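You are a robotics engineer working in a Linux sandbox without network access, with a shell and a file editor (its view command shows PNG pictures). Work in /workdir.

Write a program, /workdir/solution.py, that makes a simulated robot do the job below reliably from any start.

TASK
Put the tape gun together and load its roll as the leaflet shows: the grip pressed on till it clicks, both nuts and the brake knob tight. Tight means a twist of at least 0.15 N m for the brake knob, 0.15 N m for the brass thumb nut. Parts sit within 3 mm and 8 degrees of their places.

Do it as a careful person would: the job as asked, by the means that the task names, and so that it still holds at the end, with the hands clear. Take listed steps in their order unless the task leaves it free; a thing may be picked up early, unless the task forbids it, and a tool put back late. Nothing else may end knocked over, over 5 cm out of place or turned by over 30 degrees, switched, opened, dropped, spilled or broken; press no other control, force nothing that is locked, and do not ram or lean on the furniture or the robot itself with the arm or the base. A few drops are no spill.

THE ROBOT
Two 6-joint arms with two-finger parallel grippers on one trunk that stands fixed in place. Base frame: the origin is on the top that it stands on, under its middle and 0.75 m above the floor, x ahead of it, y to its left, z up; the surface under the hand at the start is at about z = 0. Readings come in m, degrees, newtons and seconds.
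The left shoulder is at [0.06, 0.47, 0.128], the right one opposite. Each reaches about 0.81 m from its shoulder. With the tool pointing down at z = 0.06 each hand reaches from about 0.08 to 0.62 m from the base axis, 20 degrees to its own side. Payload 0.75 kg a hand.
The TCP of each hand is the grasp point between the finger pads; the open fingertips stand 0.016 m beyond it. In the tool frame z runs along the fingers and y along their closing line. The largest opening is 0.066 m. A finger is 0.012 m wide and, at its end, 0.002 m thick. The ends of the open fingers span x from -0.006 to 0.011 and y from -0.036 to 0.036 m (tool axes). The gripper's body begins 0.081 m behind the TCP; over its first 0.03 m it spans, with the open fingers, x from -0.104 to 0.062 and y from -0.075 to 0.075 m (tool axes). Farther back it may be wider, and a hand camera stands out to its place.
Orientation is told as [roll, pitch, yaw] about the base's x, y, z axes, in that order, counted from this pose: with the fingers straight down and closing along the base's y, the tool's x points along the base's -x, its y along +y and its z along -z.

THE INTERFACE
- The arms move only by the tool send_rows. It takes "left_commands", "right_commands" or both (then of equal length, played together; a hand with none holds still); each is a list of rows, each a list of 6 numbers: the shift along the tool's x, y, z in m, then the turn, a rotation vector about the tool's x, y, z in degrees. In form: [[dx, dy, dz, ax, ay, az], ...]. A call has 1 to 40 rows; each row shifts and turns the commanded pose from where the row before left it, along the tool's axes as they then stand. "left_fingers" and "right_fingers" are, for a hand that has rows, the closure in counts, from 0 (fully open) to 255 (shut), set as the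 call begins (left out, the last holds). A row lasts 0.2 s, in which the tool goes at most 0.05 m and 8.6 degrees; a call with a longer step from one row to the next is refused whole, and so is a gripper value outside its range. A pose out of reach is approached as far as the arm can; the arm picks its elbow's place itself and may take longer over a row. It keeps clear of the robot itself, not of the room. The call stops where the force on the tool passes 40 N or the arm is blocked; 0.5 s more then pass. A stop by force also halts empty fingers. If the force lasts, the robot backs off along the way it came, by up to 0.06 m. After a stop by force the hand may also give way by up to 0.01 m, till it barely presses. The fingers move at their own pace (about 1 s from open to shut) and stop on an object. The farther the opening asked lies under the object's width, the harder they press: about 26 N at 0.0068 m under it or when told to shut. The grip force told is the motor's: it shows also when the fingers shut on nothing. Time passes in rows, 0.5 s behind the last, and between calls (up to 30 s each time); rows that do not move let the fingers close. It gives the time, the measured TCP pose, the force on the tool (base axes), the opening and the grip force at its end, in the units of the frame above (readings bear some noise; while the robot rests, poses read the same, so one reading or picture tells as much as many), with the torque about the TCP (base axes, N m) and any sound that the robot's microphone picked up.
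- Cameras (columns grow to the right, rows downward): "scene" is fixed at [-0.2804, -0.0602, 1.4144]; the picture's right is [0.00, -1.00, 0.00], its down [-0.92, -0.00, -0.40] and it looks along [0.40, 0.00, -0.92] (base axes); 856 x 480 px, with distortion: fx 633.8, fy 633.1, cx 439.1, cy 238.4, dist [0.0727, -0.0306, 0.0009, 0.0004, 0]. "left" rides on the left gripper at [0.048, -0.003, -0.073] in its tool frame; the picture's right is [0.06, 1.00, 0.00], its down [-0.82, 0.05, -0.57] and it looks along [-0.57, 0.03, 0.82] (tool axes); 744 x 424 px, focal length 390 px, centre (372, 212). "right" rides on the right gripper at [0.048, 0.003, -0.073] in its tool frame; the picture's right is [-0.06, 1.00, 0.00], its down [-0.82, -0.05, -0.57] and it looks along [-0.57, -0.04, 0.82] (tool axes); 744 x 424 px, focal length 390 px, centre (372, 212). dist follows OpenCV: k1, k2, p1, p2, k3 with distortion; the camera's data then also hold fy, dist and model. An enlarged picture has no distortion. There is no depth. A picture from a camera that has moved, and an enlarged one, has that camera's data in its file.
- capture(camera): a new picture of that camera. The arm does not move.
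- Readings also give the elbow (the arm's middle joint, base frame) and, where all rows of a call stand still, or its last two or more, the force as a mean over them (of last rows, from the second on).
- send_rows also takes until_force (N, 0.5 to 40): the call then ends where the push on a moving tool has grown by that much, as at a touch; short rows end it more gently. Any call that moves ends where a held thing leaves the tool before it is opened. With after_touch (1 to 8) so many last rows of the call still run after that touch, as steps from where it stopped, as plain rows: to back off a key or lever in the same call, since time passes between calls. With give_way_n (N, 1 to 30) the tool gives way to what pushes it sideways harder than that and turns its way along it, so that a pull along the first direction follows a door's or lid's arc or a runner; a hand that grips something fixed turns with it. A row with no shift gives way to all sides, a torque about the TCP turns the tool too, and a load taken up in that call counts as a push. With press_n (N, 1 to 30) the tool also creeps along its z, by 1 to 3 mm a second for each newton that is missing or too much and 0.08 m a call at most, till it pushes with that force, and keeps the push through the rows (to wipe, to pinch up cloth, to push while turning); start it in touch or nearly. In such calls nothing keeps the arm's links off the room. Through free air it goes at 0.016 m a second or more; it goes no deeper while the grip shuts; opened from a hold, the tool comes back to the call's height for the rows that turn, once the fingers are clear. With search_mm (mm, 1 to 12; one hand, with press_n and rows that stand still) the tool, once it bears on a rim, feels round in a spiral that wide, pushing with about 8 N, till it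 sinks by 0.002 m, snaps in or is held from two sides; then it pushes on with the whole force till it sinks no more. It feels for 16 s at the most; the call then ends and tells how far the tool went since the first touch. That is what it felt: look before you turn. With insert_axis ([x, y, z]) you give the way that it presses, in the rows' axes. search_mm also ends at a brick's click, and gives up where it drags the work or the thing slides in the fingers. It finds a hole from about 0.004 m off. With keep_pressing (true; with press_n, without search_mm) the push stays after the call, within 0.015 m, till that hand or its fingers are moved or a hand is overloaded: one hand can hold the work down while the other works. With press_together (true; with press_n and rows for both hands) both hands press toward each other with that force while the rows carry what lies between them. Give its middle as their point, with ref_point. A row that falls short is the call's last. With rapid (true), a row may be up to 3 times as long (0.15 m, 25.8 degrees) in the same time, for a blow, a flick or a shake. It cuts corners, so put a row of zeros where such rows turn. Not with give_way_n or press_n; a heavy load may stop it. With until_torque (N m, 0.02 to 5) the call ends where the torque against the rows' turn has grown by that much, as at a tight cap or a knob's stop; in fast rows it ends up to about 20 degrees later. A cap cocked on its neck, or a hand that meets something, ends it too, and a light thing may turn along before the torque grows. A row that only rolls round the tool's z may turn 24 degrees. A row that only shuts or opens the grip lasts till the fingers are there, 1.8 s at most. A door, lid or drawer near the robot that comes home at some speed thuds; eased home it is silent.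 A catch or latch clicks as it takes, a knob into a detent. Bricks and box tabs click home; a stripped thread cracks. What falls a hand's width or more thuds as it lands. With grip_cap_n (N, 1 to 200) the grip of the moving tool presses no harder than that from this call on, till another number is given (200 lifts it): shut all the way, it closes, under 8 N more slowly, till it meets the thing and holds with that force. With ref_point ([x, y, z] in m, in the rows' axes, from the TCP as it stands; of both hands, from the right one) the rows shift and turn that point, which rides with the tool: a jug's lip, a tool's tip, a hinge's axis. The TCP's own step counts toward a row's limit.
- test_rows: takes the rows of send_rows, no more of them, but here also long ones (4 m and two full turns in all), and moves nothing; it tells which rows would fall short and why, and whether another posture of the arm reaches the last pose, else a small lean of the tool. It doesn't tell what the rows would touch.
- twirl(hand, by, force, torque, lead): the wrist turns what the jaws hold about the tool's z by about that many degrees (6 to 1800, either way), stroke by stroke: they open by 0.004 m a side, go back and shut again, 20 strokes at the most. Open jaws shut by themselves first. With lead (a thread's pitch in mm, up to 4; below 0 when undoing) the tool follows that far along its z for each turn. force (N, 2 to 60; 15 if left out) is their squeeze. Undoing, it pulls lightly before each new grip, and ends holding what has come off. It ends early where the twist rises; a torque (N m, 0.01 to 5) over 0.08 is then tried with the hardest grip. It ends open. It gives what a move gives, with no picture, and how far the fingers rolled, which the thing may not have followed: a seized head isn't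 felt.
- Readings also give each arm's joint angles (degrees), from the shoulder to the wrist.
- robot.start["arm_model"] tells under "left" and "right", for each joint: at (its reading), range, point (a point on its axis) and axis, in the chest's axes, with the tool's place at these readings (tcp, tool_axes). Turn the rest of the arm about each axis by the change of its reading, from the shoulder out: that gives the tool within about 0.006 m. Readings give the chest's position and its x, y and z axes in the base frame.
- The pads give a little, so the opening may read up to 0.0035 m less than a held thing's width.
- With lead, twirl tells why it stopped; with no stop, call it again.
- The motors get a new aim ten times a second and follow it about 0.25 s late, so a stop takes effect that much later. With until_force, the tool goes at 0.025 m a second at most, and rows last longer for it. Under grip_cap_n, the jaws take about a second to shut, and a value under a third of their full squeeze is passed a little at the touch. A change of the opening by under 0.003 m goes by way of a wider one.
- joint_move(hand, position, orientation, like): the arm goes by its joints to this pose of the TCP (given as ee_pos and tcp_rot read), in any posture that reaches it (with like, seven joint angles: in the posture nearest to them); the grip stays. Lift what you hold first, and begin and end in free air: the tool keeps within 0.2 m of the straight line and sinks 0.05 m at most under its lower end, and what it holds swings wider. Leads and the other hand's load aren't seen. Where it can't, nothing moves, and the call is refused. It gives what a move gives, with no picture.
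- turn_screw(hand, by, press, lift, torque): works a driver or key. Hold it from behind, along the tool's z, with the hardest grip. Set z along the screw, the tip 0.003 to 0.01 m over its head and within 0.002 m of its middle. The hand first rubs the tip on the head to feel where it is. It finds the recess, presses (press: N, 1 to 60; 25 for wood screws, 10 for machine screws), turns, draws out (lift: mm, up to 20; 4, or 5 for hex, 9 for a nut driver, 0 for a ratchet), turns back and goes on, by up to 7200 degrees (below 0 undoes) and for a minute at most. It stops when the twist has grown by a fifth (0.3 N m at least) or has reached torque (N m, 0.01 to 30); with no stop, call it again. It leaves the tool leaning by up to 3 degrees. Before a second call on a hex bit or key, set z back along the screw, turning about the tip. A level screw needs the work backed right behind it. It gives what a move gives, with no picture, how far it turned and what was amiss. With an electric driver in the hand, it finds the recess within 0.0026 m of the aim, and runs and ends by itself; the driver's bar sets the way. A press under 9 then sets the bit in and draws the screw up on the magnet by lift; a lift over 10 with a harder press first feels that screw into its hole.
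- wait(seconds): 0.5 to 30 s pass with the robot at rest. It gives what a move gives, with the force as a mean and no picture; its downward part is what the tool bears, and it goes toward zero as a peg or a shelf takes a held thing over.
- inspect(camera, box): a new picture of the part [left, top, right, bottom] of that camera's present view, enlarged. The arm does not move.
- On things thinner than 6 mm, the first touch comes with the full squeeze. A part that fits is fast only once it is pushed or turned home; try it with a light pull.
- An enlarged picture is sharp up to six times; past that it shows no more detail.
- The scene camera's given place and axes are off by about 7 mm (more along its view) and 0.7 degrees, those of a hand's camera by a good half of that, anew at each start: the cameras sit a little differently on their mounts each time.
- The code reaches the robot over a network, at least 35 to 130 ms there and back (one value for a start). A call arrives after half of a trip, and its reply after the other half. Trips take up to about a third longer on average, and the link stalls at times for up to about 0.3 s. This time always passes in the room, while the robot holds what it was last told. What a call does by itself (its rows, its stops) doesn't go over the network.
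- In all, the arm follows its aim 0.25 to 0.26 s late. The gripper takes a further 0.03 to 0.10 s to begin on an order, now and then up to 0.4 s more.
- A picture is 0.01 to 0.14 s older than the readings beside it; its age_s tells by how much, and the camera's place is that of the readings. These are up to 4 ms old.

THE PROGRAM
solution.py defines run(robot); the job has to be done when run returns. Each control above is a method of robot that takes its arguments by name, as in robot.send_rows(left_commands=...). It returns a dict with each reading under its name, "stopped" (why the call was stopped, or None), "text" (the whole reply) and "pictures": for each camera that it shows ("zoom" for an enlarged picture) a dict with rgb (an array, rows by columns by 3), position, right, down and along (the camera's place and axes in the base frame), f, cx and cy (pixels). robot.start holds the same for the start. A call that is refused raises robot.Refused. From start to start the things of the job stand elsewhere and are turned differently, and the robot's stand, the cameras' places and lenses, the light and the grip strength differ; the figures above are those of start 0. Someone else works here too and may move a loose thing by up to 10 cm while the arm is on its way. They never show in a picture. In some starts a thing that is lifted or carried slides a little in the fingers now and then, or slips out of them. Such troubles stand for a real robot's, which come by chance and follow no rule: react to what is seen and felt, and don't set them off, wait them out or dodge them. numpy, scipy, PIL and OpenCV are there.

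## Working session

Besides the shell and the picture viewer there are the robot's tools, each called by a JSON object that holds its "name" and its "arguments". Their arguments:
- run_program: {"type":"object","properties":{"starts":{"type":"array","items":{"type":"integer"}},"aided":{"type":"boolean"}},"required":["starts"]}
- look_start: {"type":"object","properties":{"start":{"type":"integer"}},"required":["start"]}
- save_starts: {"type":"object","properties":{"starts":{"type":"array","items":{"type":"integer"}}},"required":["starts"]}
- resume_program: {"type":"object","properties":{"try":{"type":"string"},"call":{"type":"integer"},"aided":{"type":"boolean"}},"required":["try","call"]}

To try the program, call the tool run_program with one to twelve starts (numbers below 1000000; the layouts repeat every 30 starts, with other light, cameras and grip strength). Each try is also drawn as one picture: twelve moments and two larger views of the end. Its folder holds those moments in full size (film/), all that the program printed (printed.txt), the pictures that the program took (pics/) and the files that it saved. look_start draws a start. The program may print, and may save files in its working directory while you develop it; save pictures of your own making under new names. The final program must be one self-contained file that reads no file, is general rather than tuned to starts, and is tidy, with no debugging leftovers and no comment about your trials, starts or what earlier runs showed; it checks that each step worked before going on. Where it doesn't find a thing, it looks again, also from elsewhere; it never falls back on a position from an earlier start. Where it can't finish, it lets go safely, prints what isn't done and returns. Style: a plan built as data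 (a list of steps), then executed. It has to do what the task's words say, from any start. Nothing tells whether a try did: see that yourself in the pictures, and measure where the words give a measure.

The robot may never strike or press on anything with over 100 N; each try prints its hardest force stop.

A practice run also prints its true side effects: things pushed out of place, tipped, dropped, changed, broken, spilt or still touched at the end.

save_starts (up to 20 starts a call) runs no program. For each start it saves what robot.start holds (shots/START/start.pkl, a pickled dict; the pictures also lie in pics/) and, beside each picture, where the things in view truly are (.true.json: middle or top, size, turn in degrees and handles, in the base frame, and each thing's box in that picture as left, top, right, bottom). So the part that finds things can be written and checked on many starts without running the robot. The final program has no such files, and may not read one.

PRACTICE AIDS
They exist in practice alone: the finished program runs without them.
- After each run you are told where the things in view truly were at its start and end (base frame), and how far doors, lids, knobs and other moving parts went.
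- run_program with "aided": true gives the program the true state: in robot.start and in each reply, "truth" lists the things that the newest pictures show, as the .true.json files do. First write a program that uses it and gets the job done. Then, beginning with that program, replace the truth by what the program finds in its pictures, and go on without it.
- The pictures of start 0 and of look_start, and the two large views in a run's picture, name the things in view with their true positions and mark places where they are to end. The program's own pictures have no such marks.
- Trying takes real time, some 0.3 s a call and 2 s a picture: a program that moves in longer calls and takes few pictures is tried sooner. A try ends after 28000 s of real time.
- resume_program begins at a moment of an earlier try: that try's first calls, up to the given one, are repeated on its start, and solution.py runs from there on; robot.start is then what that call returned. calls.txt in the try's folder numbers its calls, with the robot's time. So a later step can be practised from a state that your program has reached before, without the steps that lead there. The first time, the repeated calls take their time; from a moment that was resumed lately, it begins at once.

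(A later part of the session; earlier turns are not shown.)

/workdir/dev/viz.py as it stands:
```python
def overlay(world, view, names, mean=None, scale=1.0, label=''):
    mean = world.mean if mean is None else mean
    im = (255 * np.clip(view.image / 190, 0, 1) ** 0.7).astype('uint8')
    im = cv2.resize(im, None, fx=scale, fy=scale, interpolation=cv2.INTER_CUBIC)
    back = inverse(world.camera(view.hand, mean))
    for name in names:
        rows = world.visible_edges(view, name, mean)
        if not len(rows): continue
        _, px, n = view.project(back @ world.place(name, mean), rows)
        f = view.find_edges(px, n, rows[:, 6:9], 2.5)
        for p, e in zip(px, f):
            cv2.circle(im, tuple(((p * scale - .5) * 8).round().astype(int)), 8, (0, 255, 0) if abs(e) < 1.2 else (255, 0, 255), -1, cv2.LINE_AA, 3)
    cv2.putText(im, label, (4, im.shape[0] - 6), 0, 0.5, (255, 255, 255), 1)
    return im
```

```bash
cd /workdir; cat dev/src/c_world.py
```

```text
# ------------------------------------------------------------------ sight

BENCH_END = 0.48       # beyond this stand the leaflet, with its drawings of the parts, and boxes


class View:
    """A picture of a hand's camera with the readings that go with it."""

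    def __init__(self, hand, picture, opening):
        self.hand, self.opening = hand, opening
        self.image = picture["rgb"].astype(np.float32)
        self.image *= 80 / max(np.percentile(self.image[::4, ::4].mean(2), 75), 10)
        self.focus, self.centre = picture["f"], np.array([picture["cx"], picture["cy"]])
        u, _, v = np.linalg.svd(np.c_[picture["right"], picture["down"], picture["along"]])
        self.read_camera = pose(u @ v, picture["position"])
        self.fingers = [Finger(side, opening) for side in (-1, 1)]
        self.slopes = {}

    def pixels(self, points):
        return points[..., :2] / np.maximum(points[..., 2:], 1e-3) * self.focus + self.centre

    def holds(self, pixels, border=4):
        height, width = self.image.shape[:2]
        u, v = pixels[..., 0], pixels[..., 1]
        return (u > border) & (u < width - border) & (v > border) & (v < height - border)

    def project(self, relative, rows):
        """Edge samples in the camera's axes, their pixels and their outward normals in the picture."""
        points = moved(relative, rows[:, :3])
        pixels = self.pixels(points)
        along = self.pixels(points + 0.1 * MM * rows[:, 3:6] @ relative[:3, :3].T) - pixels
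        along /= np.linalg.norm(along, axis=1, keepdims=True) + 1e-12
        return points, pixels, np.c_[-along[:, 1], along[:, 0]]

    def colours(self, pixels, image=None):
        return cv2.remap(self.image if image is None else image, (pixels - 0.5).astype(np.float32), None,
                         cv2.INTER_LINEAR, borderMode=cv2.BORDER_REPLICATE)

    def support(self, relative, rows, shifts, blur):
        """How well the edges agree with the picture at each of these shifts in the camera's axes."""
        if blur not in self.slopes:
            soft = cv2.GaussianBlur(self.image, None, blur)
            self.slopes[blur] = [cv2.Sobel(soft, cv2.CV_32F, 1 - k, k) * blur / 3 for k in (0, 1)]
        points, _, normals = self.project(relative, rows)
        pixels = self.pixels(points.astype(np.float32) + shifts[:, None].astype(np.float32))
        sideways, downward = (self.colours(pixels, slope) for slope in self.slopes[blur])
        inward = -sideways * normals[:, :1] - downward * normals[:, 1:]
        along = np.square(sideways * normals[:, 1:] - downward * normals[:, :1]).sum(2)
        tinted, across = (inward * rows[:, 6:9]).sum(2), np.square(inward).sum(2)
        signed = np.where(rows[:, 6:9].any(1), np.clip(tinted * np.abs(tinted) * 2, -across, across), across)
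        evidence = (signed - along) / (across + along + 30) * self.holds(pixels)
        return evidence @ rows[:, 9] / (rows[:, 9].sum() + 5)

    def find_edges(self, pixels, normals, tints, reach):
        """How far along each normal the likeliest edge lies; nan where there is none."""
        if not len(pixels):
            return np.zeros(0)
        steps = np.arange(-reach - 2, reach + 2.01, 0.5)
        profile = 0
        for aside in (-1.2, 0, 1.2):
            grid = pixels[:, None] + aside * normals[:, None, ::-1] * (-1, 1) + steps[:, None] * normals[:, None]
            profile = profile + self.colours(grid) / 3
        change = (profile[:, :-4] + profile[:, 1:-3] - profile[:, 3:-1] - profile[:, 4:]) / 3
        strength = np.where(tints.any(1)[:, None], np.einsum("nsc,nc->ns", change, tints),
                            np.linalg.norm(change, axis=2))
        before, here, after, steps = strength[:, :-2], strength[:, 1:-1], strength[:, 2:], steps[3:-3]
        peaks = (here >= before) & (here > after) & (here > 3)
        score = np.where(peaks, np.sqrt(np.abs(here)) * np.exp(-0.5 * (steps / (0.8 * reach)) ** 2), 0)
        best = np.arange(len(pixels)), score.argmax(1)
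        finer = 0.25 * (before - after)[best] / np.minimum((before - 2 * here + after)[best], -1e-6)
        return np.where(score[best] > 0, steps[best[1]] + finer, np.nan)


@dataclass
class Fit:
    """The filter's state after a picture, and for each thing the share and number of edges that agree."""
    mean: np.ndarray
    spread: np.ndarray
    share: dict
    count: dict

    def shows(self, name, share=0.5, count=15):
        return self.share.get(name, 0) >= share and self.count.get(name, 0) >= count


def sigmas(across, up, tilt, turn):
    """Standard deviations of a pose, from mm and degrees."""
    return np.array([across * MM, across * MM, up * MM, tilt * DEG, tilt * DEG, turn * DEG])


def resting(name):
    """How little is known of a thing that has just been spotted: the frame lies on the table."""
    return sigmas(30, 0.05, 0.03, 5) if name == "frame" else sigmas(8, 6, 0.5, 8 if name in PERIOD else 0.01)


def kind_of(name):
    return "nut" if name.endswith("nut") else name


class World:
    """Where things are, and how the arms and cameras differ from their readings."""

    def __init__(self):
        self.mean, self.spread = np.zeros(0), np.zeros((0, 0))
        self.slots, self.things, self.read_tool, self.given_mount = {}, {}, {}, {}

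    def unknown(self, name, deviations):
        """Starts these entries of the state afresh."""
        if name not in self.slots:
            self.slots[name] = np.arange(len(deviations)) + len(self.mean)
            self.mean = np.pad(self.mean, (0, len(deviations)))
            self.spread = np.pad(self.spread, (0, len(deviations)))
        slot = self.slots[name]
        self.mean[slot] = self.spread[slot, :] = self.spread[:, slot] = 0
        self.loosen(name, deviations)

    def loosen(self, name, deviations):
        self.spread[self.slots[name], self.slots[name]] += np.square(deviations)

    def add_arm(self, hand, read_tool, view):
        self.read_tool[hand] = read_tool
        self.given_mount[hand] = inverse(read_tool) @ view.read_camera
        self.unknown((hand, "joints"), np.array([1.5, 1.5, 1.5, 3.5, 3, 3, 1.5]) * DEG)
        self.unknown((hand, "mount"), sigmas(4, 6, 0.5, 0.5))
        self.unknown((hand, "shake"), sigmas(0.15, 0.2, 0.04, 0.04))

    def put(self, name, parent, base, deviations):
        """A thing is now at 'base' in its parent: a hand, another thing or, with None, the room."""
        self.things[name] = parent, base
        self.unknown(name, deviations)

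    def parent(self, name):
        return self.things[name][0]

    def joint_errors(self, hand, q, mean):
        errors = mean[self.slots[hand, "joints"]]
        return errors[:6] + np.array([0, errors[6] * np.sin(q[1]), 0, 0, 0, 0])

    def tool(self, hand, mean=None):
        mean = self.mean if mean is None else mean
        q = joints_for(hand, self.read_tool[hand])
        true = forward(hand, q + self.joint_errors(hand, q, mean))
        return true @ inverse(forward(hand, q)) @ self.read_tool[hand] @ motion(mean[self.slots[hand, "shake"]])

    def reading_for(self, hand, tool):
        """What the readings say when the tool truly has this pose."""
        q = joints_for(hand, tool)
        return forward(hand, q - self.joint_errors(hand, q, self.mean))

    def mount(self, hand, mean):
        return self.given_mount[hand] @ motion(mean[self.slots[hand, "mount"]])

    def camera(self, hand, mean=None):
        mean = self.mean if mean is None else mean
        return self.tool(hand, mean) @ self.mount(hand, mean)

    def local(self, name, mean=None):
        return self.things[name][1] @ motion((self.mean if mean is None else mean)[self.slots[name]])

    def place(self, name, mean=None):
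        if name is None:
            return np.eye(4)
        if name in HANDS:
            return self.tool(name, mean)
        return self.place(self.parent(name), mean) @ self.local(name, mean)

    def attend(self, view):
        """Takes over the arm's readings from a picture."""
        self.read_tool[view.hand] = view.read_camera @ inverse(self.given_mount[view.hand])
        self.unknown((view.hand, "shake"), sigmas(0.15, 0.2, 0.04, 0.04))
        self.loosen((view.hand, "joints"), np.full(7, 0.01 * DEG))

    def behind_fingers(self, view, points, mean):
        """Which points, in the camera's axes, the fingers hide."""
        mount = self.mount(view.hand, mean)
        solids = [planes for finger in view.fingers for planes in (finger.planes, finger.root)]
        return blocked(solids, mount[:3, 3], moved(mount, points), 0.8 * MM, 0.8 * MM)

    def visible_edges(self, view, name, mean):
        camera = self.camera(view.hand, mean)
        relative = inverse(camera) @ self.place(name, mean)
        if name in HANDS:
            rows = np.vstack([finger.rows for finger in view.fingers])
            return rows[view.holds(view.project(relative, rows)[1])]
        rows = SHAPES[kind_of(name)].edges(inverse(relative)[:3, 3])
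        points = moved(relative, rows[:, :3])
        seen = view.holds(view.pixels(points)) & ~self.behind_fingers(view, points, mean)
        for other in self.things:
            back = inverse(self.place(other, mean)) @ camera
            wider, higher = (-0.5 * MM, -0.3 * MM) if other == name else (1.0 * MM, -0.4 * MM)
            seen[seen] = ~blocked(SHAPES[kind_of(other)].solids, back[:3, 3], moved(back, points[seen]), wider, higher)
        return rows[seen]

    def sensitivities(self, hand, names, mean):
        """How each thing moves before the camera (shift, turn) with each entry of the state."""
        def relatives(state):
            back = inverse(self.camera(hand, state))
            return [back @ self.place(name, state) for name in names]

        blocks = {(hand, "joints"), (hand, "mount"), (hand, "shake")}
        for name in names:
            while name in self.things:
                blocks.add(name)
                name = self.parent(name)
        undo = [inverse(matrix) for matrix in relatives(mean)]
        result = np.zeros((len(names), 6, len(mean)))
        for entry in np.concatenate([self.slots[block] for block in blocks]):
            state = mean.copy()
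            state[entry] += 1e-5
            for k, matrix in enumerate(relatives(state)):
                step = matrix @ undo[k]
                result[k, :, entry] = np.r_[step[:3, 3], step[2, 1], step[0, 2], step[1, 0]] / 1e-5
        return result

    def fit(self, view, names, reach=6, start=None):
        """Moves the state till the outlines of these things (a hand's name: its fingers) lie on the edges."""
        root = np.linalg.cholesky(self.spread + 1e-14 * np.eye(len(self.mean)))
        mean = self.mean.copy() if start is None else start.copy()
        for reach in [*np.geomspace(reach, 2.5, round(2 * np.log(reach))), 2.5]:
            targets, slopes = [], self.sensitivities(view.hand, names, mean) @ root
            back = inverse(self.camera(view.hand, mean))
            for name in names:
                rows = self.visible_edges(view, name, mean)
                _, pixels, normals = view.project(back @ self.place(name, mean), rows)
                found = view.find_edges(pixels, normals, rows[:, 6:9], reach)
                targets.append((rows, normals, (pixels * normals).sum(1) + found))
            for _ in range(3):
                white = np.linalg.solve(root, mean - self.mean)
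                matrix, pull, misses = np.eye(len(mean)), white.copy(), []
                back = inverse(self.camera(view.hand, mean))
                for name, slope, (rows, normals, goal) in zip(names, slopes, targets):
                    points = moved(back @ self.place(name, mean), rows[:, :3])
                    misses.append(np.nan_to_num((view.pixels(points) * normals).sum(1) - goal, nan=1e3))
                    push = np.c_[normals, -(normals * points[:, :2]).sum(1) / points[:, 2]] * view.focus / points[:, 2:]
                    push = np.c_[push, np.cross(points, push)]
                    weight = rows[:, 9] * np.isfinite(goal) / (1 + (misses[-1] / max(0.7, reach / 4)) ** 2)
                    matrix += slope.T @ (push.T @ (push * weight[:, None])) @ slope
                    pull += slope.T @ (push.T @ (weight * misses[-1]))
                mean = mean - root @ np.linalg.solve(matrix, pull)
        share, count = {}, {}
        for name, miss, (rows, _, _) in zip(names, misses, targets):
            count[name] = rows[np.abs(miss) < 1.2, 9].sum()
            share[name] = count[name] / max(rows[:, 9].sum(), 1)
        return Fit(mean, root @ np.linalg.solve(matrix, root.T), share, count)

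    def track(self, view, names, reach=6, share=0.5):
        """Takes in those of these things that show where they are expected, and returns their names."""
        while names:
            fit = self.fit(view, names, reach)
            shown = [name for name in names if fit.shows(name, share)]
            if shown == names:
                self.mean, self.spread = fit.mean, fit.spread
                break
            names = shown
        return names

    def find(self, view, name, around, span, turn, share=0.7):
        """Looks for a known thing near a place, and takes in the best match if it is good enough."""
        fits = [self.fit(view, [name], 10, self.state_with(name, place))
                for place in self.candidates(view, name, around, span, turn)]
        fits = [fit for fit in fits if fit.shows(name, share)]
        if fits:
            best = max(fits, key=lambda fit: fit.share[name] * fit.count[name])
            self.mean, self.spread = best.mean, best.spread
        return bool(fits)

    def discover(self, view, name, around, span, turn=np.pi):
        """Looks for a loose thing near a place, forgetting where it was."""
        best = None
        for place in self.candidates(view, name, around, span, turn):
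            if not self.taken(name, place):
                trial = copy.deepcopy(self)
                trial.put(name, None, place, resting(name))
                fit = trial.fit(view, [name], 8)
                trial.mean, trial.spread = fit.mean, fit.spread
                if fit.shows(name, 0.7) and (best is None or fit.share[name] > best[0] + 0.02):
                    best = fit.share[name], trial
        if best:
            vars(self).update(vars(best[1]))
        return best is not None

    def taken(self, name, place):
        """Whether another thing is known to be there."""
        return any(other not in (name, "frame") and distance(self.place(other), place) < 12 * MM
                   and self.parent(other) is None for other in self.things)

    def state_with(self, name, place):
        """The state in which this thing has that place in the room."""
        parent, base = self.things[name]
        change = inverse(self.place(parent) @ base) @ place
        state = self.mean.copy()
        state[self.slots[name]] = np.r_[change[:3, 3], rotation_vector(change)]
        return state

    def candidates(self, view, name, around, span, turn, most=4):
        """The places that best match the picture, within span and turn of an upright place."""
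        shape, period = SHAPES[kind_of(name)], PERIOD.get(name, 0) * DEG
        grain = np.clip(shape.radius / 12, 1 * MM, 4 * MM)
        back = inverse(self.camera(view.hand))
        blur = max(0.7, round(0.7 * grain * view.focus / np.linalg.norm((back @ around)[:3, 3]), 1))
        line = np.arange(-span, span + grain / 2, grain)
        spots = around[:3, 3] + np.stack(np.meshgrid(line, line, [0]), -1).reshape(-1, 3)
        spots = spots[spots[:, 0] < BENCH_END]
        ring = np.c_[circle(shape.paint.radius, corners=6), np.full(6, shape.paint.z)] * MM
        pixels = view.pixels(moved(back, spots[:, None] + ring)).reshape(-1, 6, 2)
        painted = [shape.paint.matches(view.colours(some)) & view.holds(some)
                   for some in np.array_split(pixels, len(pixels) // 20000 + 1) if len(some)]
        spots = spots[np.vstack(painted).sum(1) >= 3] if painted else spots
        reach = min(turn, period / 2)
        turns = np.linspace(-reach, reach, 2 * int(np.ceil(reach * shape.radius / (2.2 * grain))) + 1)
        tiles = np.round((spots[:, :2] - around[:2, 3]) / 0.05) @ (1, 100)
        found = []
        for tile in np.unique(tiles):
            some = spots[tiles == tile]
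            for angle in turns + heading(around):
                guess = upright(some.mean(0), angle)
                rows = shape.edges(inverse(back @ guess)[:3, 3])
                rows = rows[::len(rows) // 90 + 1]
                rows = rows[~blocked(shape.solids, inverse(back @ guess)[:3, 3], rows[:, :3], -0.5 * MM, -0.3 * MM)]
                scores = view.support(back @ guess, rows, (some - guess[:3, 3]) @ back[:3, :3].T, blur)
                found.append((scores.max(), upright(some[scores.argmax()], angle)))
        best = []
        for score, place in sorted(found, key=lambda entry: -entry[0]):
            if score > 0.12 and all(np.linalg.norm((place - other)[:2]) > 0.4 or distance(place, other) > 3 * grain
                                    for other in best) and len(best) < most:
                best.append(place)
        return best
```

```bash
cd /workdir; cat dev/src/d_arm.py
```

```text
# ----------------------------------------------------------------- motion

SAG = 0.024            # how far under its aim the tool may stay on the way up
STILL = [0.0] * 6
SHAKE = np.array([0.25, 0, -0.5, 0.6, 0.7, 0]) * DEG   # joint swings that just overcome the friction


class Arm:
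    """Moves one soft arm. Goals are true poses of the tool; 'aim' is what the motors are told."""

    def __init__(self, robot, world, hand):
        self.robot, self.world, self.hand = robot, world, hand
        self.take(robot.start)
        self.aim, self.aim_known = self.read, False
        world.add_arm(hand, self.read, View(hand, robot.start["pictures"][hand], self.opening))

    def take(self, reply):
        rotation = Rotation.from_euler("xyz", reply[f"{self.hand}_tcp_rot"], degrees=True).as_matrix()
        self.read = self.world.read_tool[self.hand] = pose(rotation, reply[f"{self.hand}_ee_pos"]) @ DOWN
        self.opening, self.reply = reply[f"{self.hand}_gripper_width"], reply
        return reply

    def lose_aim(self):
        self.aim, self.aim_known = self.read, False

    def tool(self):
        return self.world.tool(self.hand)

    def view(self):
        self.last_view = View(self.hand, self.robot.capture(camera=self.hand)["pictures"][self.hand], self.opening)
        self.world.attend(self.last_view)
        return self.last_view

    def send(self, rows, opening=None, **options):
        if opening is not None:
            options[f"{self.hand}_fingers"] = int(np.clip(round(255 * (1 - opening / FULL_OPENING)), 0, 255))
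        return self.take(self.robot.send_rows(**{f"{self.hand}_commands": rows}, **options))

    def play(self, aims, stride=0.04, rest=1, opening=None):
        """Leads the aim through these poses."""
        rows = []
        for aim in aims:
            step = inverse(self.aim) @ aim
            count = int(max(np.linalg.norm(step[:3, 3]) / stride, np.linalg.norm(rotation_vector(step)) / (8 * DEG))) + 1
            start = self.aim
            for share in np.arange(1, count + 1) / count:
                following = between(start, aim, share)
                step, self.aim = inverse(self.aim) @ following, following
                rows.append(np.r_[step[:3, 3], rotation_vector(step) / DEG].tolist())
        rows += [STILL] * rest
        for first in range(0, len(rows), 40):
            if self.send(rows[first:first + 40], opening)["stopped"]:
                self.lose_aim()
                raise Trouble(f"the {self.hand} arm was stopped: {self.reply['stopped']}")

    def set_fingers(self, opening):
        self.send([STILL], opening)

    def reachable(self, aim):
        """The pose, lowered as far as the arm needs to get there."""
        for drop in np.arange(0, 0.1, 0.003):
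            if within_reach(self.hand, shift(z=-drop) @ aim, elbow=22):
                return shift(z=-drop) @ aim
        raise Trouble(f"a place is out of the {self.hand} arm's reach")

    def travel(self, goal, floor, opening=None):
        """Goes up to the floor's height if under it, across, and down to the goal."""
        start, end = self.aim, self.reachable(self.world.reading_for(self.hand, goal))
        first, last = joints_for(self.hand, start), joints_for(self.hand, end)
        count = int(max(distance(start, end) / 0.035, np.abs(last - first).max() / (7 * DEG))) + 1
        way = []
        for share in np.linspace(0, 1, count + 1):
            aim = pose(forward(self.hand, first + share * (last - first))[:3, :3], between(start, end, share)[:3, 3])
            way.append(self.reachable(at_height(aim, max(aim[2, 3], floor + SAG))))
        self.play(way + [end], stride=0.045, rest=2, opening=opening)
        if not self.aim_known:
            angles = Rotation.from_matrix((end @ DOWN)[:3, :3]).as_euler("xyz", degrees=True)
            self.take(self.robot.joint_move(hand=self.hand, position=end[:3, 3].tolist(), orientation=angles.tolist(),
                                            like=self.reply[f"{self.hand}_joint angles"]))
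            self.aim_known = True

    def miss(self, goal):
        """The shift and the turn, in the room's axes, that the tool lacks."""
        wanted = self.world.reading_for(self.hand, goal)
        return wanted[:3, 3] - self.read[:3, 3], rotation_vector(wanted @ inverse(self.read))

    def steered(self, goal, rise, gain=0.8):
        """The aim, raised by so much and corrected for what the tool lacks sideways and in its turn."""
        offset, turn = self.miss(goal)
        wanted = self.world.reading_for(self.hand, goal)
        aside = self.aim[:2, 3] + gain * offset[:2] - wanted[:2, 3]
        aside *= min(1, 9 * MM / (np.linalg.norm(aside) + 1e-9))
        spin = rotation_vector(motion([0, 0, 0, *gain * turn * (np.abs(turn) > 0.3 * DEG)]) @ self.aim @ inverse(wanted))
        spin *= min(1, 4 * DEG / (np.linalg.norm(spin) + 1e-9))
        rotation = (motion([0, 0, 0, *spin]) @ wanted)[:3, :3]
        return self.reachable(pose(rotation, [*wanted[:2, 3] + aside, self.aim[2, 3] + rise]))

    def approach(self, goal, stride=0.02):
        """A short straight move that allows for how the tool has been trailing its aim."""
        self.play([self.steered(goal, self.miss(goal)[0][2], gain=1)], stride)

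    def settle(self, goal, across=0.6 * MM, up=1.5 * MM, tries=8):
        """Creeps onto the goal; a fading shake of the joints frees them from their friction."""
        for attempt in range(tries):
            offset, turn = self.miss(goal)
            if np.linalg.norm(offset[:2]) < across and abs(offset[2]) < up and np.linalg.norm(turn) < 0.8 * DEG:
                return
            aim = self.steered(goal, 0.6 * offset[2])
            joints = joints_for(self.hand, aim)
            swings = (1, -1, 0.75, -0.75, 0.5, -0.5, 0.25) if attempt else ()
            self.play([forward(self.hand, joints + swing * SHAKE) for swing in swings] + [aim])

    def push(self):
        """How far the aim lies under the tool; each mm beyond the first few presses with about 0.4 N."""
        return self.read[2, 3] - self.aim[2, 3]

    def bearing(self):
        """Whether something holds the tool up."""
        return self.reply[f"{self.hand}_ft_force"][2] > 6 or self.push() > 14 * MM

    def sink(self, goal, enough, step):
        """Goes down the goal's vertical till it is only so high above it or is held up; returns that height."""
        while True:
            height = -self.miss(goal)[0][2]
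            if height <= enough or self.bearing():
                return height
            self.play([self.steered(goal, -min(step, max(height - enough, 2 * MM)), gain=0.7)], stride=6 * MM)

    def wrist(self):
        return joints_for(self.hand, self.aim)[5]

    def roll(self, angle, stride=23 * DEG, opening=None, **options):
        """Turns the tool about its own axis."""
        count = int(abs(angle) / stride) + 1
        self.send([[0, 0, 0, 0, 0, angle / count / DEG]] * count + [STILL] * 2, opening, **options)
        self.aim = self.aim @ about_z(angle)

    def lift(self, height):
        """Goes straight up by at least so much."""
        top = self.read[2, 3] + height
        for _ in range(3):
            self.play([self.reachable(at_height(self.aim, max(top + SAG, self.aim[2, 3] + top - self.read[2, 3])))],
                      stride=0.012)
            if self.read[2, 3] > top - 2 * MM:
                return
```

```bash
cd /workdir; cat dev/src/e_job.py dev/src/f_plan.py
```

```text
# -------------------------------------------------------------------- job

@dataclass
class Hold:
    """How a part is gripped (mm, degrees): its width there, the fingertips' height above its bottom, the
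    hand's turn from the part's, the spot gripped and how far along the tool's x that spot lies."""
    width: float
    tips: float
    yaw: float = 0
    spot: tuple = (0, 0)
    along: float = TIP_X / MM

    def tool(self):
        """The tool's pose in the part's frame."""
        return (shift(*np.multiply(self.spot, MM), self.tips * MM + TIP_Z) @ about_z(self.yaw * DEG) @ DOWN
                @ shift(x=-self.along * MM))


@dataclass
class Step:
    """A part, its seat on the frame (mm), the height at which it meets its post, and how it is made fast."""
    part: str
    seat: tuple
    entry: float
    holds: list
    finish: str = "set"
    pitch: float = 0


def symmetries(name):
    return np.arange(0, 360, PERIOD.get(name, 15)) * DEG


def finger_points(opening):
    """Points on both fingers, in the tool's frame."""
    return np.array([(x, side * (opening / 2 / MM + y), 16 - up) for side in (-1, 1) for up in range(0, 61, 6)
                     for x in np.linspace(-1.7 - 0.354 * up, 8.4 + 0.2 * up, 4)
                     for y in (0.098 * up, 1.7 + 0.44 * up)]) * MM


class Job:
    def __init__(self, robot):
        self.robot, self.world = robot, World()
        self.arms = {hand: Arm(robot, self.world, hand) for hand in HANDS}
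        self.parked = set()

    # ---- getting about

    def held_by(self, hand):
        return [name for name in self.world.things if self.world.parent(name) == hand]

    def floor(self, hand, goal, start=None):
        """The least height of the tool at which it and its load pass over what stands on the way."""
        tool = self.arms[hand].tool()
        start = (tool if start is None else start)[:2, 3]
        own = np.vstack([moved(tool, finger_points(FULL_OPENING))] + [
            moved(self.world.place(name), SHAPES[kind_of(name)].points) for name in self.held_by(hand)]) - tool[:3, 3]
        way = goal[:2, 3] - start
        top = 25 * MM
        for name in self.world.things:
            if self.world.parent(name) not in HANDS:
                points = moved(self.world.place(name), SHAPES[kind_of(name)].points)
                share = np.clip((points[:, :2] - start) @ way / (way @ way + 1e-9), 0, 1)
                apart = np.linalg.norm(points[:, :2] - start - share[:, None] * way, axis=1)
                top = points[apart < np.hypot(*own.T[:2]).max() + 10 * MM, 2].max(initial=top)
        return top + 10 * MM - own[:, 2].min()

    def go(self, hand, goal, opening=None):
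        self.park(OTHER[hand])
        self.parked.discard(hand)
        self.arms[hand].travel(goal, self.floor(hand, goal), opening)

    def park(self, hand):
        if hand not in self.parked:
            goal = shift(0.22, 0.36 * SIDE[hand], 0.24) @ DOWN
            self.arms[hand].travel(goal, self.floor(hand, goal))
            self.parked.add(hand)

    def look_at(self, hand, point, away, yaw=0, pitch=20, opening=None):
        """Takes a picture of a point from so far away, leaning toward the shoulder as far as the reach asks."""
        mount = self.world.mount(hand, self.world.mean)
        tool = about_z(yaw * DEG) @ about_y(pitch * DEG) @ DOWN
        tool = shift(*point - (tool @ mount @ shift(z=away))[:3, 3]) @ tool
        axis = np.cross((0, 0, 1), shoulder(hand) - point)
        for slant in np.arange(0, 45, 4) * DEG:
            goal = turned_about(point, slant * axis / np.linalg.norm(axis)) @ tool
            goal = at_height(goal, max(goal[2, 3], self.floor(hand, goal, goal) + SAG))
            if within_reach(hand, goal, elbow=42) and goal[0, 3] > 0.12:
                self.go(hand, goal, opening)
                return self.arms[hand].view()
        return None

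    # ---- finding things

    def calibrate(self, hand):
        """Learns the arm's and its camera's errors from the fingers and from views of the frame."""
        world, seen, fingers = self.world, 0, False
        for away, yaw, pitch in ((0.33, 0, 15), (0.27, 25, 0), (0.24, -25, 25), (0.25, -70, 10), (0.2, -30, 0),
                                 (0.2, 15, 15), (0.3, -45, 20), (0.3, 10, 10), (0.24, -10, 5)):
            known = "frame" in world.things
            middle = (world.place("frame") @ shift(0.05, -0.05))[:3, 3] if known else np.array([0.28, 0, 0])
            view = self.look_at(hand, middle, away, yaw, pitch, FULL_OPENING)
            if view is None:
                continue
            fingers |= bool(world.track(view, [hand], reach=6 if fingers else 30, share=0.85))
            if known:
                seen += world.find(view, "frame", world.place("frame"), 0.06, 10 * DEG, share=0.6)
            else:
                seen += world.discover(view, "frame", shift(*middle), 0.18)
            if seen >= 6 and fingers:
                break
        if seen < 4 or not fingers:
            raise Trouble(f"the {hand} camera does not find the frame")

    def survey(self, hand, names):
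        """Looks over this hand's side of the bench for the parts."""
        middle = np.array([0.28, 0.26 * SIDE[hand], 0.008])
        view = self.look_at(hand, middle, 0.33, 0, 25, FULL_OPENING)
        for name in names:
            if name not in self.world.things:
                self.world.discover(view, name, shift(*middle), 0.17)

    def search(self, name):
        """Looks for a part round where it was last seen, then all over the bench."""
        last = self.world.things.get(name) and self.world.place(name)[:2, 3]
        self.world.things.pop(name, None)
        spots = [(x, y) for x in (0.2, 0.34) for y in (-0.36, -0.22, -0.07, 0.07, 0.22, 0.36)]
        if last is not None:
            spots = [last] + sorted(spots, key=lambda spot: np.linalg.norm(spot - last))
        else:
            spots.sort(key=lambda spot: spot[1])
        for away, yaw in ((0.27, 0), (0.22, -50)):
            for x, y in spots:
                view = self.look_at("left" if y > 0 else "right", np.array([x, y, 0.008]), away, yaw, 25, FULL_OPENING)
                if view and self.world.discover(view, name, shift(x, y, 0.008), 0.13):
                    return
        raise Trouble(f"the {name} is nowhere to be seen")

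    def mounted(self):
        return [name for name in self.world.things if self.world.parent(name) == "frame"]

    # ---- choosing a grip

    def awkwardness(self, hand, tool, name, opening, rise):
        """The cost of a pose of the tool: infinite beyond reach, high near other things or facing the window."""
        if not (within_reach(hand, tool) and within_reach(hand, shift(z=rise) @ tool)):
            return np.inf
        points, gap = moved(tool, finger_points(opening)), 1.0
        for other in self.world.things:
            if other != name and self.world.parent(other) not in HANDS:
                local = moved(inverse(self.world.place(other)), points)
                for planes in SHAPES[kind_of(other)].solids:
                    beside = planes[np.abs(planes[:, 2]) < 0.5]
                    under = local[local[:, 2] < -planes[planes[:, 2].argmax(), 3] - 0.5 * MM]
                    gap = (under @ beside[:, :3].T + beside[:, 3]).max(1).min(initial=gap)
        body = moved(tool, np.array([(x, y, -0.081) for x in (-0.104, 0.062) for y in (-0.075, 0.075)]))
        near_leaflet = (body[:, 0] - 0.5 * body[:, 2]).max() - 0.40
        yaw = heading(tool) / DEG
        return (abs(wrapped(yaw + 10, 360)) + 3 * max(0, 60 - abs(wrapped(yaw - 95, 360)))
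                + 60 * max(0, 8 - gap / MM) + 10 * max(0, near_leaflet / MM))

    def seats(self, step):
        """The part's possible poses on the frame."""
        return [shift(*np.multiply(step.seat, MM)) @ about_z(turn) for turn in symmetries(step.part)]

    def best_end(self, hand, name, grasp, opening, ends, rise):
        costs = [self.awkwardness(hand, end @ grasp, name, opening, rise) for end in ends]
        return min(costs), ends[int(np.argmin(costs))]

    def best_grip(self, hand, step, ends, rise):
        """The cheapest way to take the part to one of these poses: its cost, hold and tool pose on the part."""
        options = []
        for hold in step.holds:
            opening = hold.width * MM + 10 * MM
            for half in (0, np.pi):
                grasp = hold.tool() @ shift(x=hold.along * MM) @ about_z(half) @ shift(x=-hold.along * MM)
                there = self.best_end(hand, step.part, grasp, opening, ends, rise)[0]
                for turn in symmetries(step.part):
                    tool = self.world.place(step.part) @ about_z(turn) @ grasp
                    options.append((there + self.awkwardness(hand, tool, step.part, opening, 0.04), hold, turn, grasp))
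        return min(options, key=lambda option: option[0])

    def spare_places(self, name):
        """Free poses on the table, by the frame, that both hands reach."""
        others = np.vstack([moved(self.world.place(other), SHAPES[kind_of(other)].points)[:, :2]
                            for other in self.world.things if other != name])

        def room(spot):
            reached = all(within_reach(hand, shift(*spot, 0.1) @ DOWN) for hand in HANDS)
            return reached * min(np.linalg.norm(others - spot, axis=1).min(), 0.07) - 0.1 * abs(spot[1])

        spot = max(((x, y) for x in np.arange(0.17, 0.4, 0.01) for y in np.arange(-0.07, 0.075, 0.01)), key=room)
        yaw = heading(self.world.place("frame"))
        return [upright((*spot, 0), yaw + turn) for turn in symmetries(name)]

    # ---- handling

    def pick(self, hand, name, hold, turn, grasp):
        world, arm, shape = self.world, self.arms[hand], SHAPES[kind_of(name)]
        opening = min(hold.width * MM + 12 * MM, FULL_OPENING)
        world.put(name, None, world.place(name) @ about_z(turn), resting(name))

        def goal(rise=0.0):
            return shift(z=rise) @ levelled(world.place(name)) @ grasp

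        clear = shape.height - hold.tips * MM
        self.go(hand, goal(clear + 0.04), FULL_OPENING)
        if not world.discover(arm.view(), name, levelled(world.place(name)), 0.02, 15 * DEG):
            raise Gone(f"the {name} is not where it was")
        arm.approach(goal(clear + 0.012))
        if name not in world.track(arm.view(), [name, hand]):
            raise Gone(f"the {name} is not where it was")
        arm.set_fingers(opening)
        arm.approach(goal(clear + 0.006))
        arm.sink(goal(), 5 * MM, 8 * MM)
        if name not in world.track(arm.view(), [name]):
            arm.lift(clear + 0.02)
            raise Gone(f"the {name} is not where it was")
        arm.settle(goal(), across=0.8 * MM, up=1.2 * MM)
        arm.set_fingers(0)
        if abs(arm.opening + 1.5 * MM - hold.width * MM) > 3.5 * MM:
            arm.set_fingers(opening)
            arm.lift(clear + 0.02)
            raise Gone(f"the fingers missed the {name}")
        local = inverse(arm.tool()) @ world.place(name)
        local = shift(y=-moved(local, np.array([*hold.spot, hold.tips]) * MM)[1]) @ local
        world.put(name, hand, local, sigmas(0.8, 0.8, 1.2, 2 if name in PERIOD else 0.01))
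        arm.lift(0.025)
        self.check_load(hand, name)

    def check_load(self, hand, name, others=()):
        """Looks how the part lies in the fingers, and at the other things named."""
        world = self.world
        world.loosen(name, sigmas(0.3, 0.3, 0.5, 0.3 if name in PERIOD else 0))
        view = self.arms[hand].view()
        shown = world.track(view, [name, *others], reach=8)
        if name not in shown:
            raise Trouble(f"the {name} does not show in the fingers")
        return shown

    def release(self, hand, name, parent, clear):
        world, arm = self.world, self.arms[hand]
        place = inverse(world.place(parent)) @ world.place(name)
        arm.play([shift(z=max(0, arm.push() - 5 * MM)) @ arm.aim])
        arm.set_fingers(arm.opening + 10 * MM)
        world.put(name, parent, place, sigmas(1, 1.5, 1, 1 if name in PERIOD else 0.01))
        arm.lift(clear)

    def set_down(self, hand, name, hold, ends):
        """Stands the held part on the table."""
        world, arm = self.world, self.arms[hand]
        grasp = inverse(world.local(name))
        goal = self.best_end(hand, name, grasp, arm.opening, ends, 0.02)[1] @ grasp
        self.go(hand, shift(z=0.025) @ goal)
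        arm.approach(shift(z=0.012) @ goal)
        arm.sink(goal, 0, 4 * MM)
        self.release(hand, name, None, SHAPES[kind_of(name)].height - hold.tips * MM + 0.015)

    def fetch(self, step):
        """Gets the part into a hand that reaches its seat, if need be by way of the table between the arms."""
        name, world = step.part, self.world
        if name not in world.things:
            self.search(name)
        seats = [world.place("frame") @ seat for seat in self.seats(step)]
        rise = (step.entry - step.seat[2] + 20) * MM
        ways = {hand: self.best_grip(hand, step, seats, rise) for hand in HANDS}
        hand = min(HANDS, key=lambda hand: ways[hand][0])
        if ways[hand][0] == np.inf:
            spare = self.spare_places(name)
            ways = {hand: self.best_grip(hand, step, spare, 0.02) for hand in HANDS}
            hand = min(HANDS, key=lambda hand: ways[hand][0])
            self.pick(hand, name, *ways[hand][1:])
            self.set_down(hand, name, ways[hand][1], spare)
            hand = OTHER[hand]
            ways[hand] = self.best_grip(hand, step, seats, rise)
        if ways[hand][0] == np.inf:
            raise Trouble(f"no hand can take the {name} to its seat")
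        self.pick(hand, name, *ways[hand][1:])
        return hand, ways[hand][1]

    def vantage(self, hand, goal):
        """A pose near the goal from which the frame shows past the fingers and their load."""
        world, arm, options = self.world, self.arms[hand], []
        for back in (0, 0.025, 0.05, 0.075, 0.1):
            tool = goal @ shift(x=back)
            tool = at_height(tool, max(tool[2, 3], self.floor(hand, tool, goal) + 0.01)) if back else tool
            if within_reach(hand, tool, elbow=25) or not back:
                world.read_tool[hand] = world.reading_for(hand, tool)
                edges = sum(world.visible_edges(arm.last_view, name, world.mean)[:, 9].sum()
                            for name in ["frame"] + self.mounted())
                world.read_tool[hand] = arm.read
                options.append((min(edges, 90) - 300 * back, tool))
        return max(options, key=lambda option: option[0])[1]

    def thread_on(self, hand, step, depth):
        """Brings the held part over its post and lowers it so deep onto it. Returns its seat on the frame."""
        world, arm, name = self.world, self.arms[hand], step.part
        entry = (step.entry - step.seat[2]) * MM
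        ends = [world.place("frame") @ seat for seat in self.seats(step)]
        seat = inverse(world.place("frame")) @ self.best_end(hand, name, inverse(world.local(name)), arm.opening, ends, entry + 0.015)[1]

        def goal(rise=0.0):
            return shift(z=rise) @ world.place("frame") @ seat @ inverse(world.local(name))

        world.loosen("frame", sigmas(1, 0, 0, 0.5))
        for attempt in range(4):
            self.go(hand, self.vantage(hand, goal(entry + 0.03)))
            if "frame" not in self.check_load(hand, name, ["frame"] + self.mounted()):
                raise Trouble("the frame does not show")
            if distance(arm.tool(), goal()) > 0.012:
                arm.approach(at_height(goal(), max(arm.tool()[2, 3], goal(entry + 0.025)[2, 3])))
            arm.approach(goal(entry + 0.012))
            self.check_load(hand, name, ["frame"] + self.mounted())
            arm.approach(goal(entry + 0.005))
            arm.settle(goal(entry + 0.004), across=0.5 * MM, up=2.2 * MM)
            if arm.sink(goal(), entry - depth, 3 * MM) <= entry - depth + 1 * MM:
                return seat
            arm.lift(0.02)
        raise Trouble(f"the {name} does not go onto its post")

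    def fit_part(self, step):
        world, name = self.world, step.part
        hand, hold = self.fetch(step)
        arm = self.arms[hand]
        entry = (step.entry - step.seat[2]) * MM
        seat = self.thread_on(hand, step, 2 * MM if step.finish == "screw" else min(5 * MM, entry * 0.5))
        goal = world.place("frame") @ seat @ inverse(world.local(name))
        clear = SHAPES[kind_of(name)].height - hold.tips * MM + 0.02
        if step.finish == "screw":
            self.screw(hand, step, seat)
        else:
            arm.sink(goal, 0.5 * MM, 10 * MM)
            if step.finish == "click":
                arm.send([STILL] * 8, press_n=20)
                arm.lose_aim()
            self.release(hand, name, "frame", max(clear, entry + 0.01 - hold.tips * MM))
        world.put(name, "frame", seat, sigmas(0.6, 2, 1, 1 if name in PERIOD else 0.01))
        world.loosen("frame", sigmas(1, 0, 0, 0.5))
        arm.set_fingers(FULL_OPENING)
        world.track(arm.view(), ["frame"] + self.mounted(), reach=8)

    def screw(self, hand, step, seat):
        world, arm, name, hold = self.world, self.arms[hand], step.part, step.holds[0]
        height = arm.sink(world.place("frame") @ seat @ inverse(world.local(name)), 0, 2 * MM)
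        world.put(name, "frame", shift(z=height) @ seat, sigmas(0.3, 1, 0.5, 0.01))
        for stroke in range(14):
            arm.play([shift(z=max(0, arm.push() + 2 * MM)) @ arm.aim]) if stroke == 0 else None
            angle = 150 * DEG - arm.wrist()
            pieces = 1 if height > 1.2 * MM else int(angle / (15 * DEG))
            for _ in range(pieces):
                arm.roll(angle / pieces)
                twist = -arm.reply[f"{hand}_wrist_torque"][2]
                note("   roll", round(arm.wrist() / DEG), "lag %.1f" % (rotation_vector(inverse(arm.read) @ arm.aim)[2] / DEG), "twist", twist,
                     arm.reply[f"{hand}_ft_force"], (arm.tool()[:3, 3] - world.place(name)[:3, 3]) / MM, arm.opening)
                if abs(twist) > 0.3:
                    break
            height -= angle / (2 * np.pi) * step.pitch * MM
            arm.set_fingers(hold.width * MM + 9 * MM)
            world.loosen(name, sigmas(0.1, 1, 0.2, 0))
            world.loosen("frame", sigmas(1, 0, 0, 2))
            world.track(arm.view(), [name, "frame"] + [other for other in self.mounted() if other != name], reach=10)
            note("height est", height / MM, "seen", world.local(name)[2, 3] / MM - step.seat[2])
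            height = world.local(name)[2, 3] - seat[2, 3]
            if pieces > 1 and height < 0.2 * MM:
                break
            arm.roll(-150 * DEG - arm.wrist())
            goal = upright(world.place(name)[:3, 3], heading(arm.tool())) @ shift(z=hold.tips * MM + TIP_Z) @ DOWN
            arm.settle(goal, across=0.8 * MM, up=1.2 * MM)
            arm.set_fingers(0)
        arm.lift(0.035)


class Gone(Trouble):
    """A part is not where it was last seen."""


# ------------------------------------------------------------------- plan

NUT_HOLDS = [Hold(24, 2.5, along=0)]

PLAN = [
    Step("grip", (135.5, 5, HANDLE_TOP), PEG_TOP, [Hold(34, 3.5)], "click"),
    Step("guide roller", (*INNER_POST, PLATE_TOP), STUD_TOP, [Hold(18, 32)]),
    Step("press roller", (*MIDDLE_POST, PLATE_TOP), PIN_TOP, [Hold(32, 32)]),
    Step("wiper", (-5, -113, PLATE_TOP), STUD_TOP, [Hold(16.5, 32, yaw=90)]),
    Step("side bar", (*MIDDLE_POST, SHOULDER_TOP), STUD_TOP, [Hold(24.3, 1, yaw=34.6)]),
    Step("first nut", (*INNER_POST, SHOULDER_TOP + 6), STUD_TOP, NUT_HOLDS, "screw", pitch=1),
    Step("second nut", (*CORNER_POST, SHOULDER_TOP + 6), STUD_TOP, NUT_HOLDS, "screw", pitch=1),
    Step("washer", (0, 0, PLATE_TOP), AXLE_TOP, [Hold(40, 0.3)]),
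    Step("hub", (0, 0, 7.8), AXLE_TOP, [Hold(22, 43.5)]),
    Step("roll", (0, 0, 10.8), AXLE_TOP, [Hold(17, 33, spot=(0, 46.5))]),
    Step("disc", (0, 0, 60.8), AXLE_TOP, [Hold(24, 4.5)]),
    Step("spring", (0, 0, 70.8), AXLE_TOP, [Hold(14, 3)]),
    Step("knob", (0, 0, 80), AXLE_TOP, [Hold(32, 3, yaw=90, along=0)], "screw", pitch=1.25),
]


def prepare(job):
    for hand in HANDS:
        job.calibrate(hand)
        job.survey(hand, [step.part for step in PLAN])


def run(robot):
    job = Job(robot)
    prepare(job)
    for step in PLAN:
        job.fit_part(step)
```

```bash
cd /workdir; cat dev/hooks.py dev/build.py dev/ov.py dev/core.py
```

```text
# ======== development harness
import pickle, os, time, traceback
np.set_printoptions(precision=1, suppress=True, linewidth=200)
TRUE = {'tape gun frame': ('frame', (-77, 54)), 'red grip shell': ('grip', (0, 0)), 'white guide roller': ('guide roller', (0, 0)), 'black press roller': ('press roller', (0, 0)), 'yellow tape wiper': ('wiper', (11, 0)), 'blue side bar': ('side bar', (5, -10)), 'brass thumb nut': ('nut', (0, 0)), 'green brake washer': ('washer', (0, 0)), 'orange roll hub': ('hub', (0, 0)), 'brown tape roll': ('roll', (0, 0)), 'white retaining disc': ('disc', (0, 0)), 'brake spring': ('spring', (0, 0)), 'brake knob': ('knob', (0, 0))}
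class Spy:
    def __init__(s, robot): s.r = robot; s.start = robot.start; s.Refused = robot.Refused; s.n = 0; s.t = 0; s.truth = None; s.log = open('log.txt', 'w', buffering=1); os.makedirs('ov', exist_ok=True)
    def __getattr__(s, name):
        def call(**k):
            s.n += 1; r = getattr(s.r, name)(**k); s.t = r.get('time', s.t)
            if name in ('capture', 'inspect'): s.truth = r.get('truth')
            if r.get('stopped') or 'heard' in r.get('text', '') or 'sound' in r.get('text', ''): note('  !', name, r.get('stopped'), [l for l in r['text'].split('\n') if 'heard' in l or 'sound' in l])
            return r
        return call
SPY = None
import re
def note(*a): print(re.sub(r'(?<=\S)  +', ' ', ' '.join(map(str, [SPY.n, '%.0fs' % SPY.t, *a]))).replace('[ ', '[').replace(' ]', ']').replace("'", ''), file=SPY.log)
def truth_of(world, name):
    c = [t for t in SPY.truth or [] if t['name'] in TRUE and TRUE[t['name']][0] == kind_of(name)]
    if not c or name not in world.things: return ''
    P = world.place(name); t = min(c, key=lambda t: np.linalg.norm(np.array(t['centre'][:2]) - P[:2, 3])); o = TRUE[t['name']][1]
    T = upright((*t['centre'][:2], t['foot_top_z'][0]), t['yaw'] * DEG) @ shift(o[0] * MM, o[1] * MM)
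    return f" est-true {(P[:3, 3] - T[:3, 3]) / MM} tilt est {lean(P) / DEG:.1f} true {t.get('tilt')} yaw {t['yaw']}"
def wrap(cls, name, after):
    f = getattr(cls, name)
    def g(self, *a, **k):
        r = f(self, *a, **k); after(self, r, *a, **k); return r
    setattr(cls, name, g)
LAST = {}
def keep_fit(self, r, view, names, *a, **k): LAST.update({n: '%.2f/%d' % (r.share[n], r.count[n]) for n in names})
wrap(World, 'fit', keep_fit)
def snap(self, view, names, label):
    names = [n for n in names if n in self.things or n in HANDS]
    cv2.imwrite(f'ov/{SPY.n:04d}_{label}.jpg', overlay(self, view, names, label=f'{SPY.n} {label}')[..., ::-1], [1, 88])
def after_track(self, r, view, names, *a, **k):
    note('  track', view.hand, {n: LAST.get(n) for n in names}, 'MISSING' * (r != names), [n for n in names if n not in r] or '')
    for n in names[:2]:
        if n in self.things:
            L = self.local(n); note('      ', n, 'in', self.parent(n), L[:3, 3] / MM, 'tiltxy', L[:2, 2] / DEG, 'yaw %.1f' % (heading(L) / DEG), truth_of(self, n))
    snap(self, view, names, 'track')
wrap(World, 'track', after_track)
def after_find(self, r, view, name, *a, **k):
    if r: self.fit(view, [name], 3)
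    note('  find', view.hand, name, r, LAST.get(name), self.place(name)[:3, 3] / MM if r else '', truth_of(self, name) if r else '')
    if r or name in self.things: snap(self, view, [name], 'find_' + name.replace(' ', ''))
wrap(World, 'find', after_find); wrap(World, 'discover', after_find)
def arm_state(self, goal):
    o, t = self.miss(goal); return f"miss {o / MM} turn {t / DEG} push {self.push() / MM:.1f} aside {(self.aim - self.read)[:2, 3] / MM} w {self.opening / MM:.1f} F {np.array(self.reply[self.hand + '_ft_force'])}"
for _n in ('settle', 'sink', 'approach'): wrap(Arm, _n, lambda self, r, goal, *a, _n=_n, **k: note('  ' + _n, arm_state(self, goal)))
_steered = Arm.steered
def steered(self, goal, *a, **k):
    if VERBOSE: note('        .', arm_state(self, goal))
    return _steered(self, goal, *a, **k)
Arm.steered = steered
wrap(Arm, 'set_fingers', lambda self, r, w: note('  fingers', round(w / MM, 1), '->', round(self.opening / MM, 1), self.reply[self.hand + '_finger_force']))
wrap(Arm, 'lift', lambda self, r, h: note('  lift', round(h / MM), 'z', round(self.read[2, 3] / MM, 1), 'push', round(self.push() / MM, 1)))
wrap(Arm, 'travel', lambda self, r, goal, floor, *a: note('  travel', self.hand, goal[:3, 3] / MM, 'yaw %.0f floor %.0f' % (heading(goal) / DEG, floor / MM), 'miss', self.miss(goal)[0] / MM))
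def cal(self, r, hand): note('CAL', hand, np.round(self.world.mean[self.world.slots[hand, 'joints']] / DEG, 2).tolist(), np.round(self.world.mean[self.world.slots[hand, 'mount']] / sigmas(1, 1, 1, 1), 2).tolist())
wrap(Job, 'calibrate', cal)
def dump(job, label):
    pickle.dump((vars(job.world), {h: (a.aim, a.aim_known) for h, a in job.arms.items()}, {k: v for k, v in vars(job).items() if k not in ('robot', 'world', 'arms')}, SPY.n), open(f'state_{label}.pkl', 'wb'))
def restore(robot, path):
    w, aims, rest, n = pickle.load(open(path, 'rb')); job = Job.__new__(Job); job.robot = robot; job.world = World(); vars(job.world).update(w); vars(job).update(rest); job.arms = {}; SPY.n = n
    reply = robot.wait(seconds=0.5)
    for h in HANDS:
        a = job.arms[h] = Arm.__new__(Arm); a.robot, a.world, a.hand = robot, job.world, h; a.take(reply); a.aim, a.aim_known = aims[h]
    return job
def run(robot):
    global SPY
    SPY = robot = Spy(robot)
    try:
        if RESUME: job = restore(robot, RESUME)
        else: job = Job(robot); prepare(job)
        for k, step in enumerate(PLAN):
            if k in STEPS:
                dump(job, k); note('STEP', k, step.part); t = SPY.t
                job.fit_part(step)
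                L = job.world.local(step.part); print(k, step.part, 'call', SPY.n, 't %.0f' % SPY.t, 'off', L[:3, 3] / MM - step.seat, 'tilt %.1f' % (lean(L) / DEG)); 
        dump(job, max(STEPS) + 1); cal(job, 0, 'left'); cal(job, 0, 'right')
    except Exception:
        note(traceback.format_exc()); print(traceback.format_exc()[-700:])
"""build.py final | build.py dev 'STEPS=range(3); RESUME=None'"""
import glob, sys
src = ''.join(open(f).read().rstrip('\n') + '\n\n\n' for f in sorted(glob.glob('/workdir/dev/src/*.py'))).rstrip('\n') + '\n'
if sys.argv[1] == 'dev':
    src += '\nSTEPS=range(13); RESUME=None; VERBOSE=False\n' + (sys.argv[2] if len(sys.argv) > 2 else '') + '\n' + open('/workdir/dev/viz.py').read() + open('/workdir/dev/hooks.py').read()
compile(src, 'solution.py', 'exec'); open('/workdir/solution.py', 'w').write(src); print(len(src.split('\n')), 'lines')
"""ov.py run pattern... -> /tmp/s.png"""
import sys, glob, cv2
sys.path.insert(0,'/workdir/dev'); from sheet import sheet
run=sys.argv[1]; scale=float(sys.argv[2]); fs=[]
for a in sys.argv[3:]:
    if ':' in a: run,a=a.split(':')
    d=glob.glob(f'/workdir/runs/{run}*')[0]
    fs+=sorted(glob.glob(f'{d}/ov/{int(a):04d}_*'))[-1:] if a.isdigit() else sorted(glob.glob(f'{d}/ov/*{a}*'))
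print(len(fs)); sheet([cv2.imread(f)[...,::-1] for f in fs],max(1,min(len(fs),int(1600/(744*scale)))),gamma=1,scale=scale)
import glob, pickle, json, os, sys, time
for _f in sorted(glob.glob('/workdir/dev/src/*.py')) + ['/workdir/dev/viz.py']: exec(compile(open(_f).read(), _f, 'exec'))
sys.path.insert(0, '/workdir/dev')
from sheet import sheet
np.set_printoptions(precision=2, suppress=True, linewidth=200)
def read_pose(r, h): return pose(Rotation.from_euler('xyz', r[h + '_tcp_rot'], degrees=True).as_matrix(), r[h + '_ee_pos']) @ DOWN
TRUE = {'tape gun frame': ('frame', (-77, 54)), 'red grip shell': ('grip', (0, 0)), 'white guide roller': ('guide roller', (0, 0)), 'black press roller': ('press roller', (0, 0)), 'yellow tape wiper': ('wiper', (11, 0)), 'blue side bar': ('side bar', (5, -10)), 'brass thumb nut': ('nut', (0, 0)), 'green brake washer': ('washer', (0, 0)), 'orange roll hub': ('hub', (0, 0)), 'brown tape roll': ('roll', (0, 0)), 'white retaining disc': ('disc', (0, 0)), 'brake spring': ('spring', (0, 0)), 'brake knob': ('knob', (0, 0))}
def truth_poses(truth):
    out = {}
    for t in truth:
        if t['name'] in TRUE:
            n, o = TRUE[t['name']]
            if n == 'nut': n = 'second nut' if 'first nut' in out else 'first nut'
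            out[n] = upright((*t['centre'][:2], t['foot_top_z'][0]), t['yaw'] * DEG) @ shift(o[0] * MM, o[1] * MM)
    return out
```

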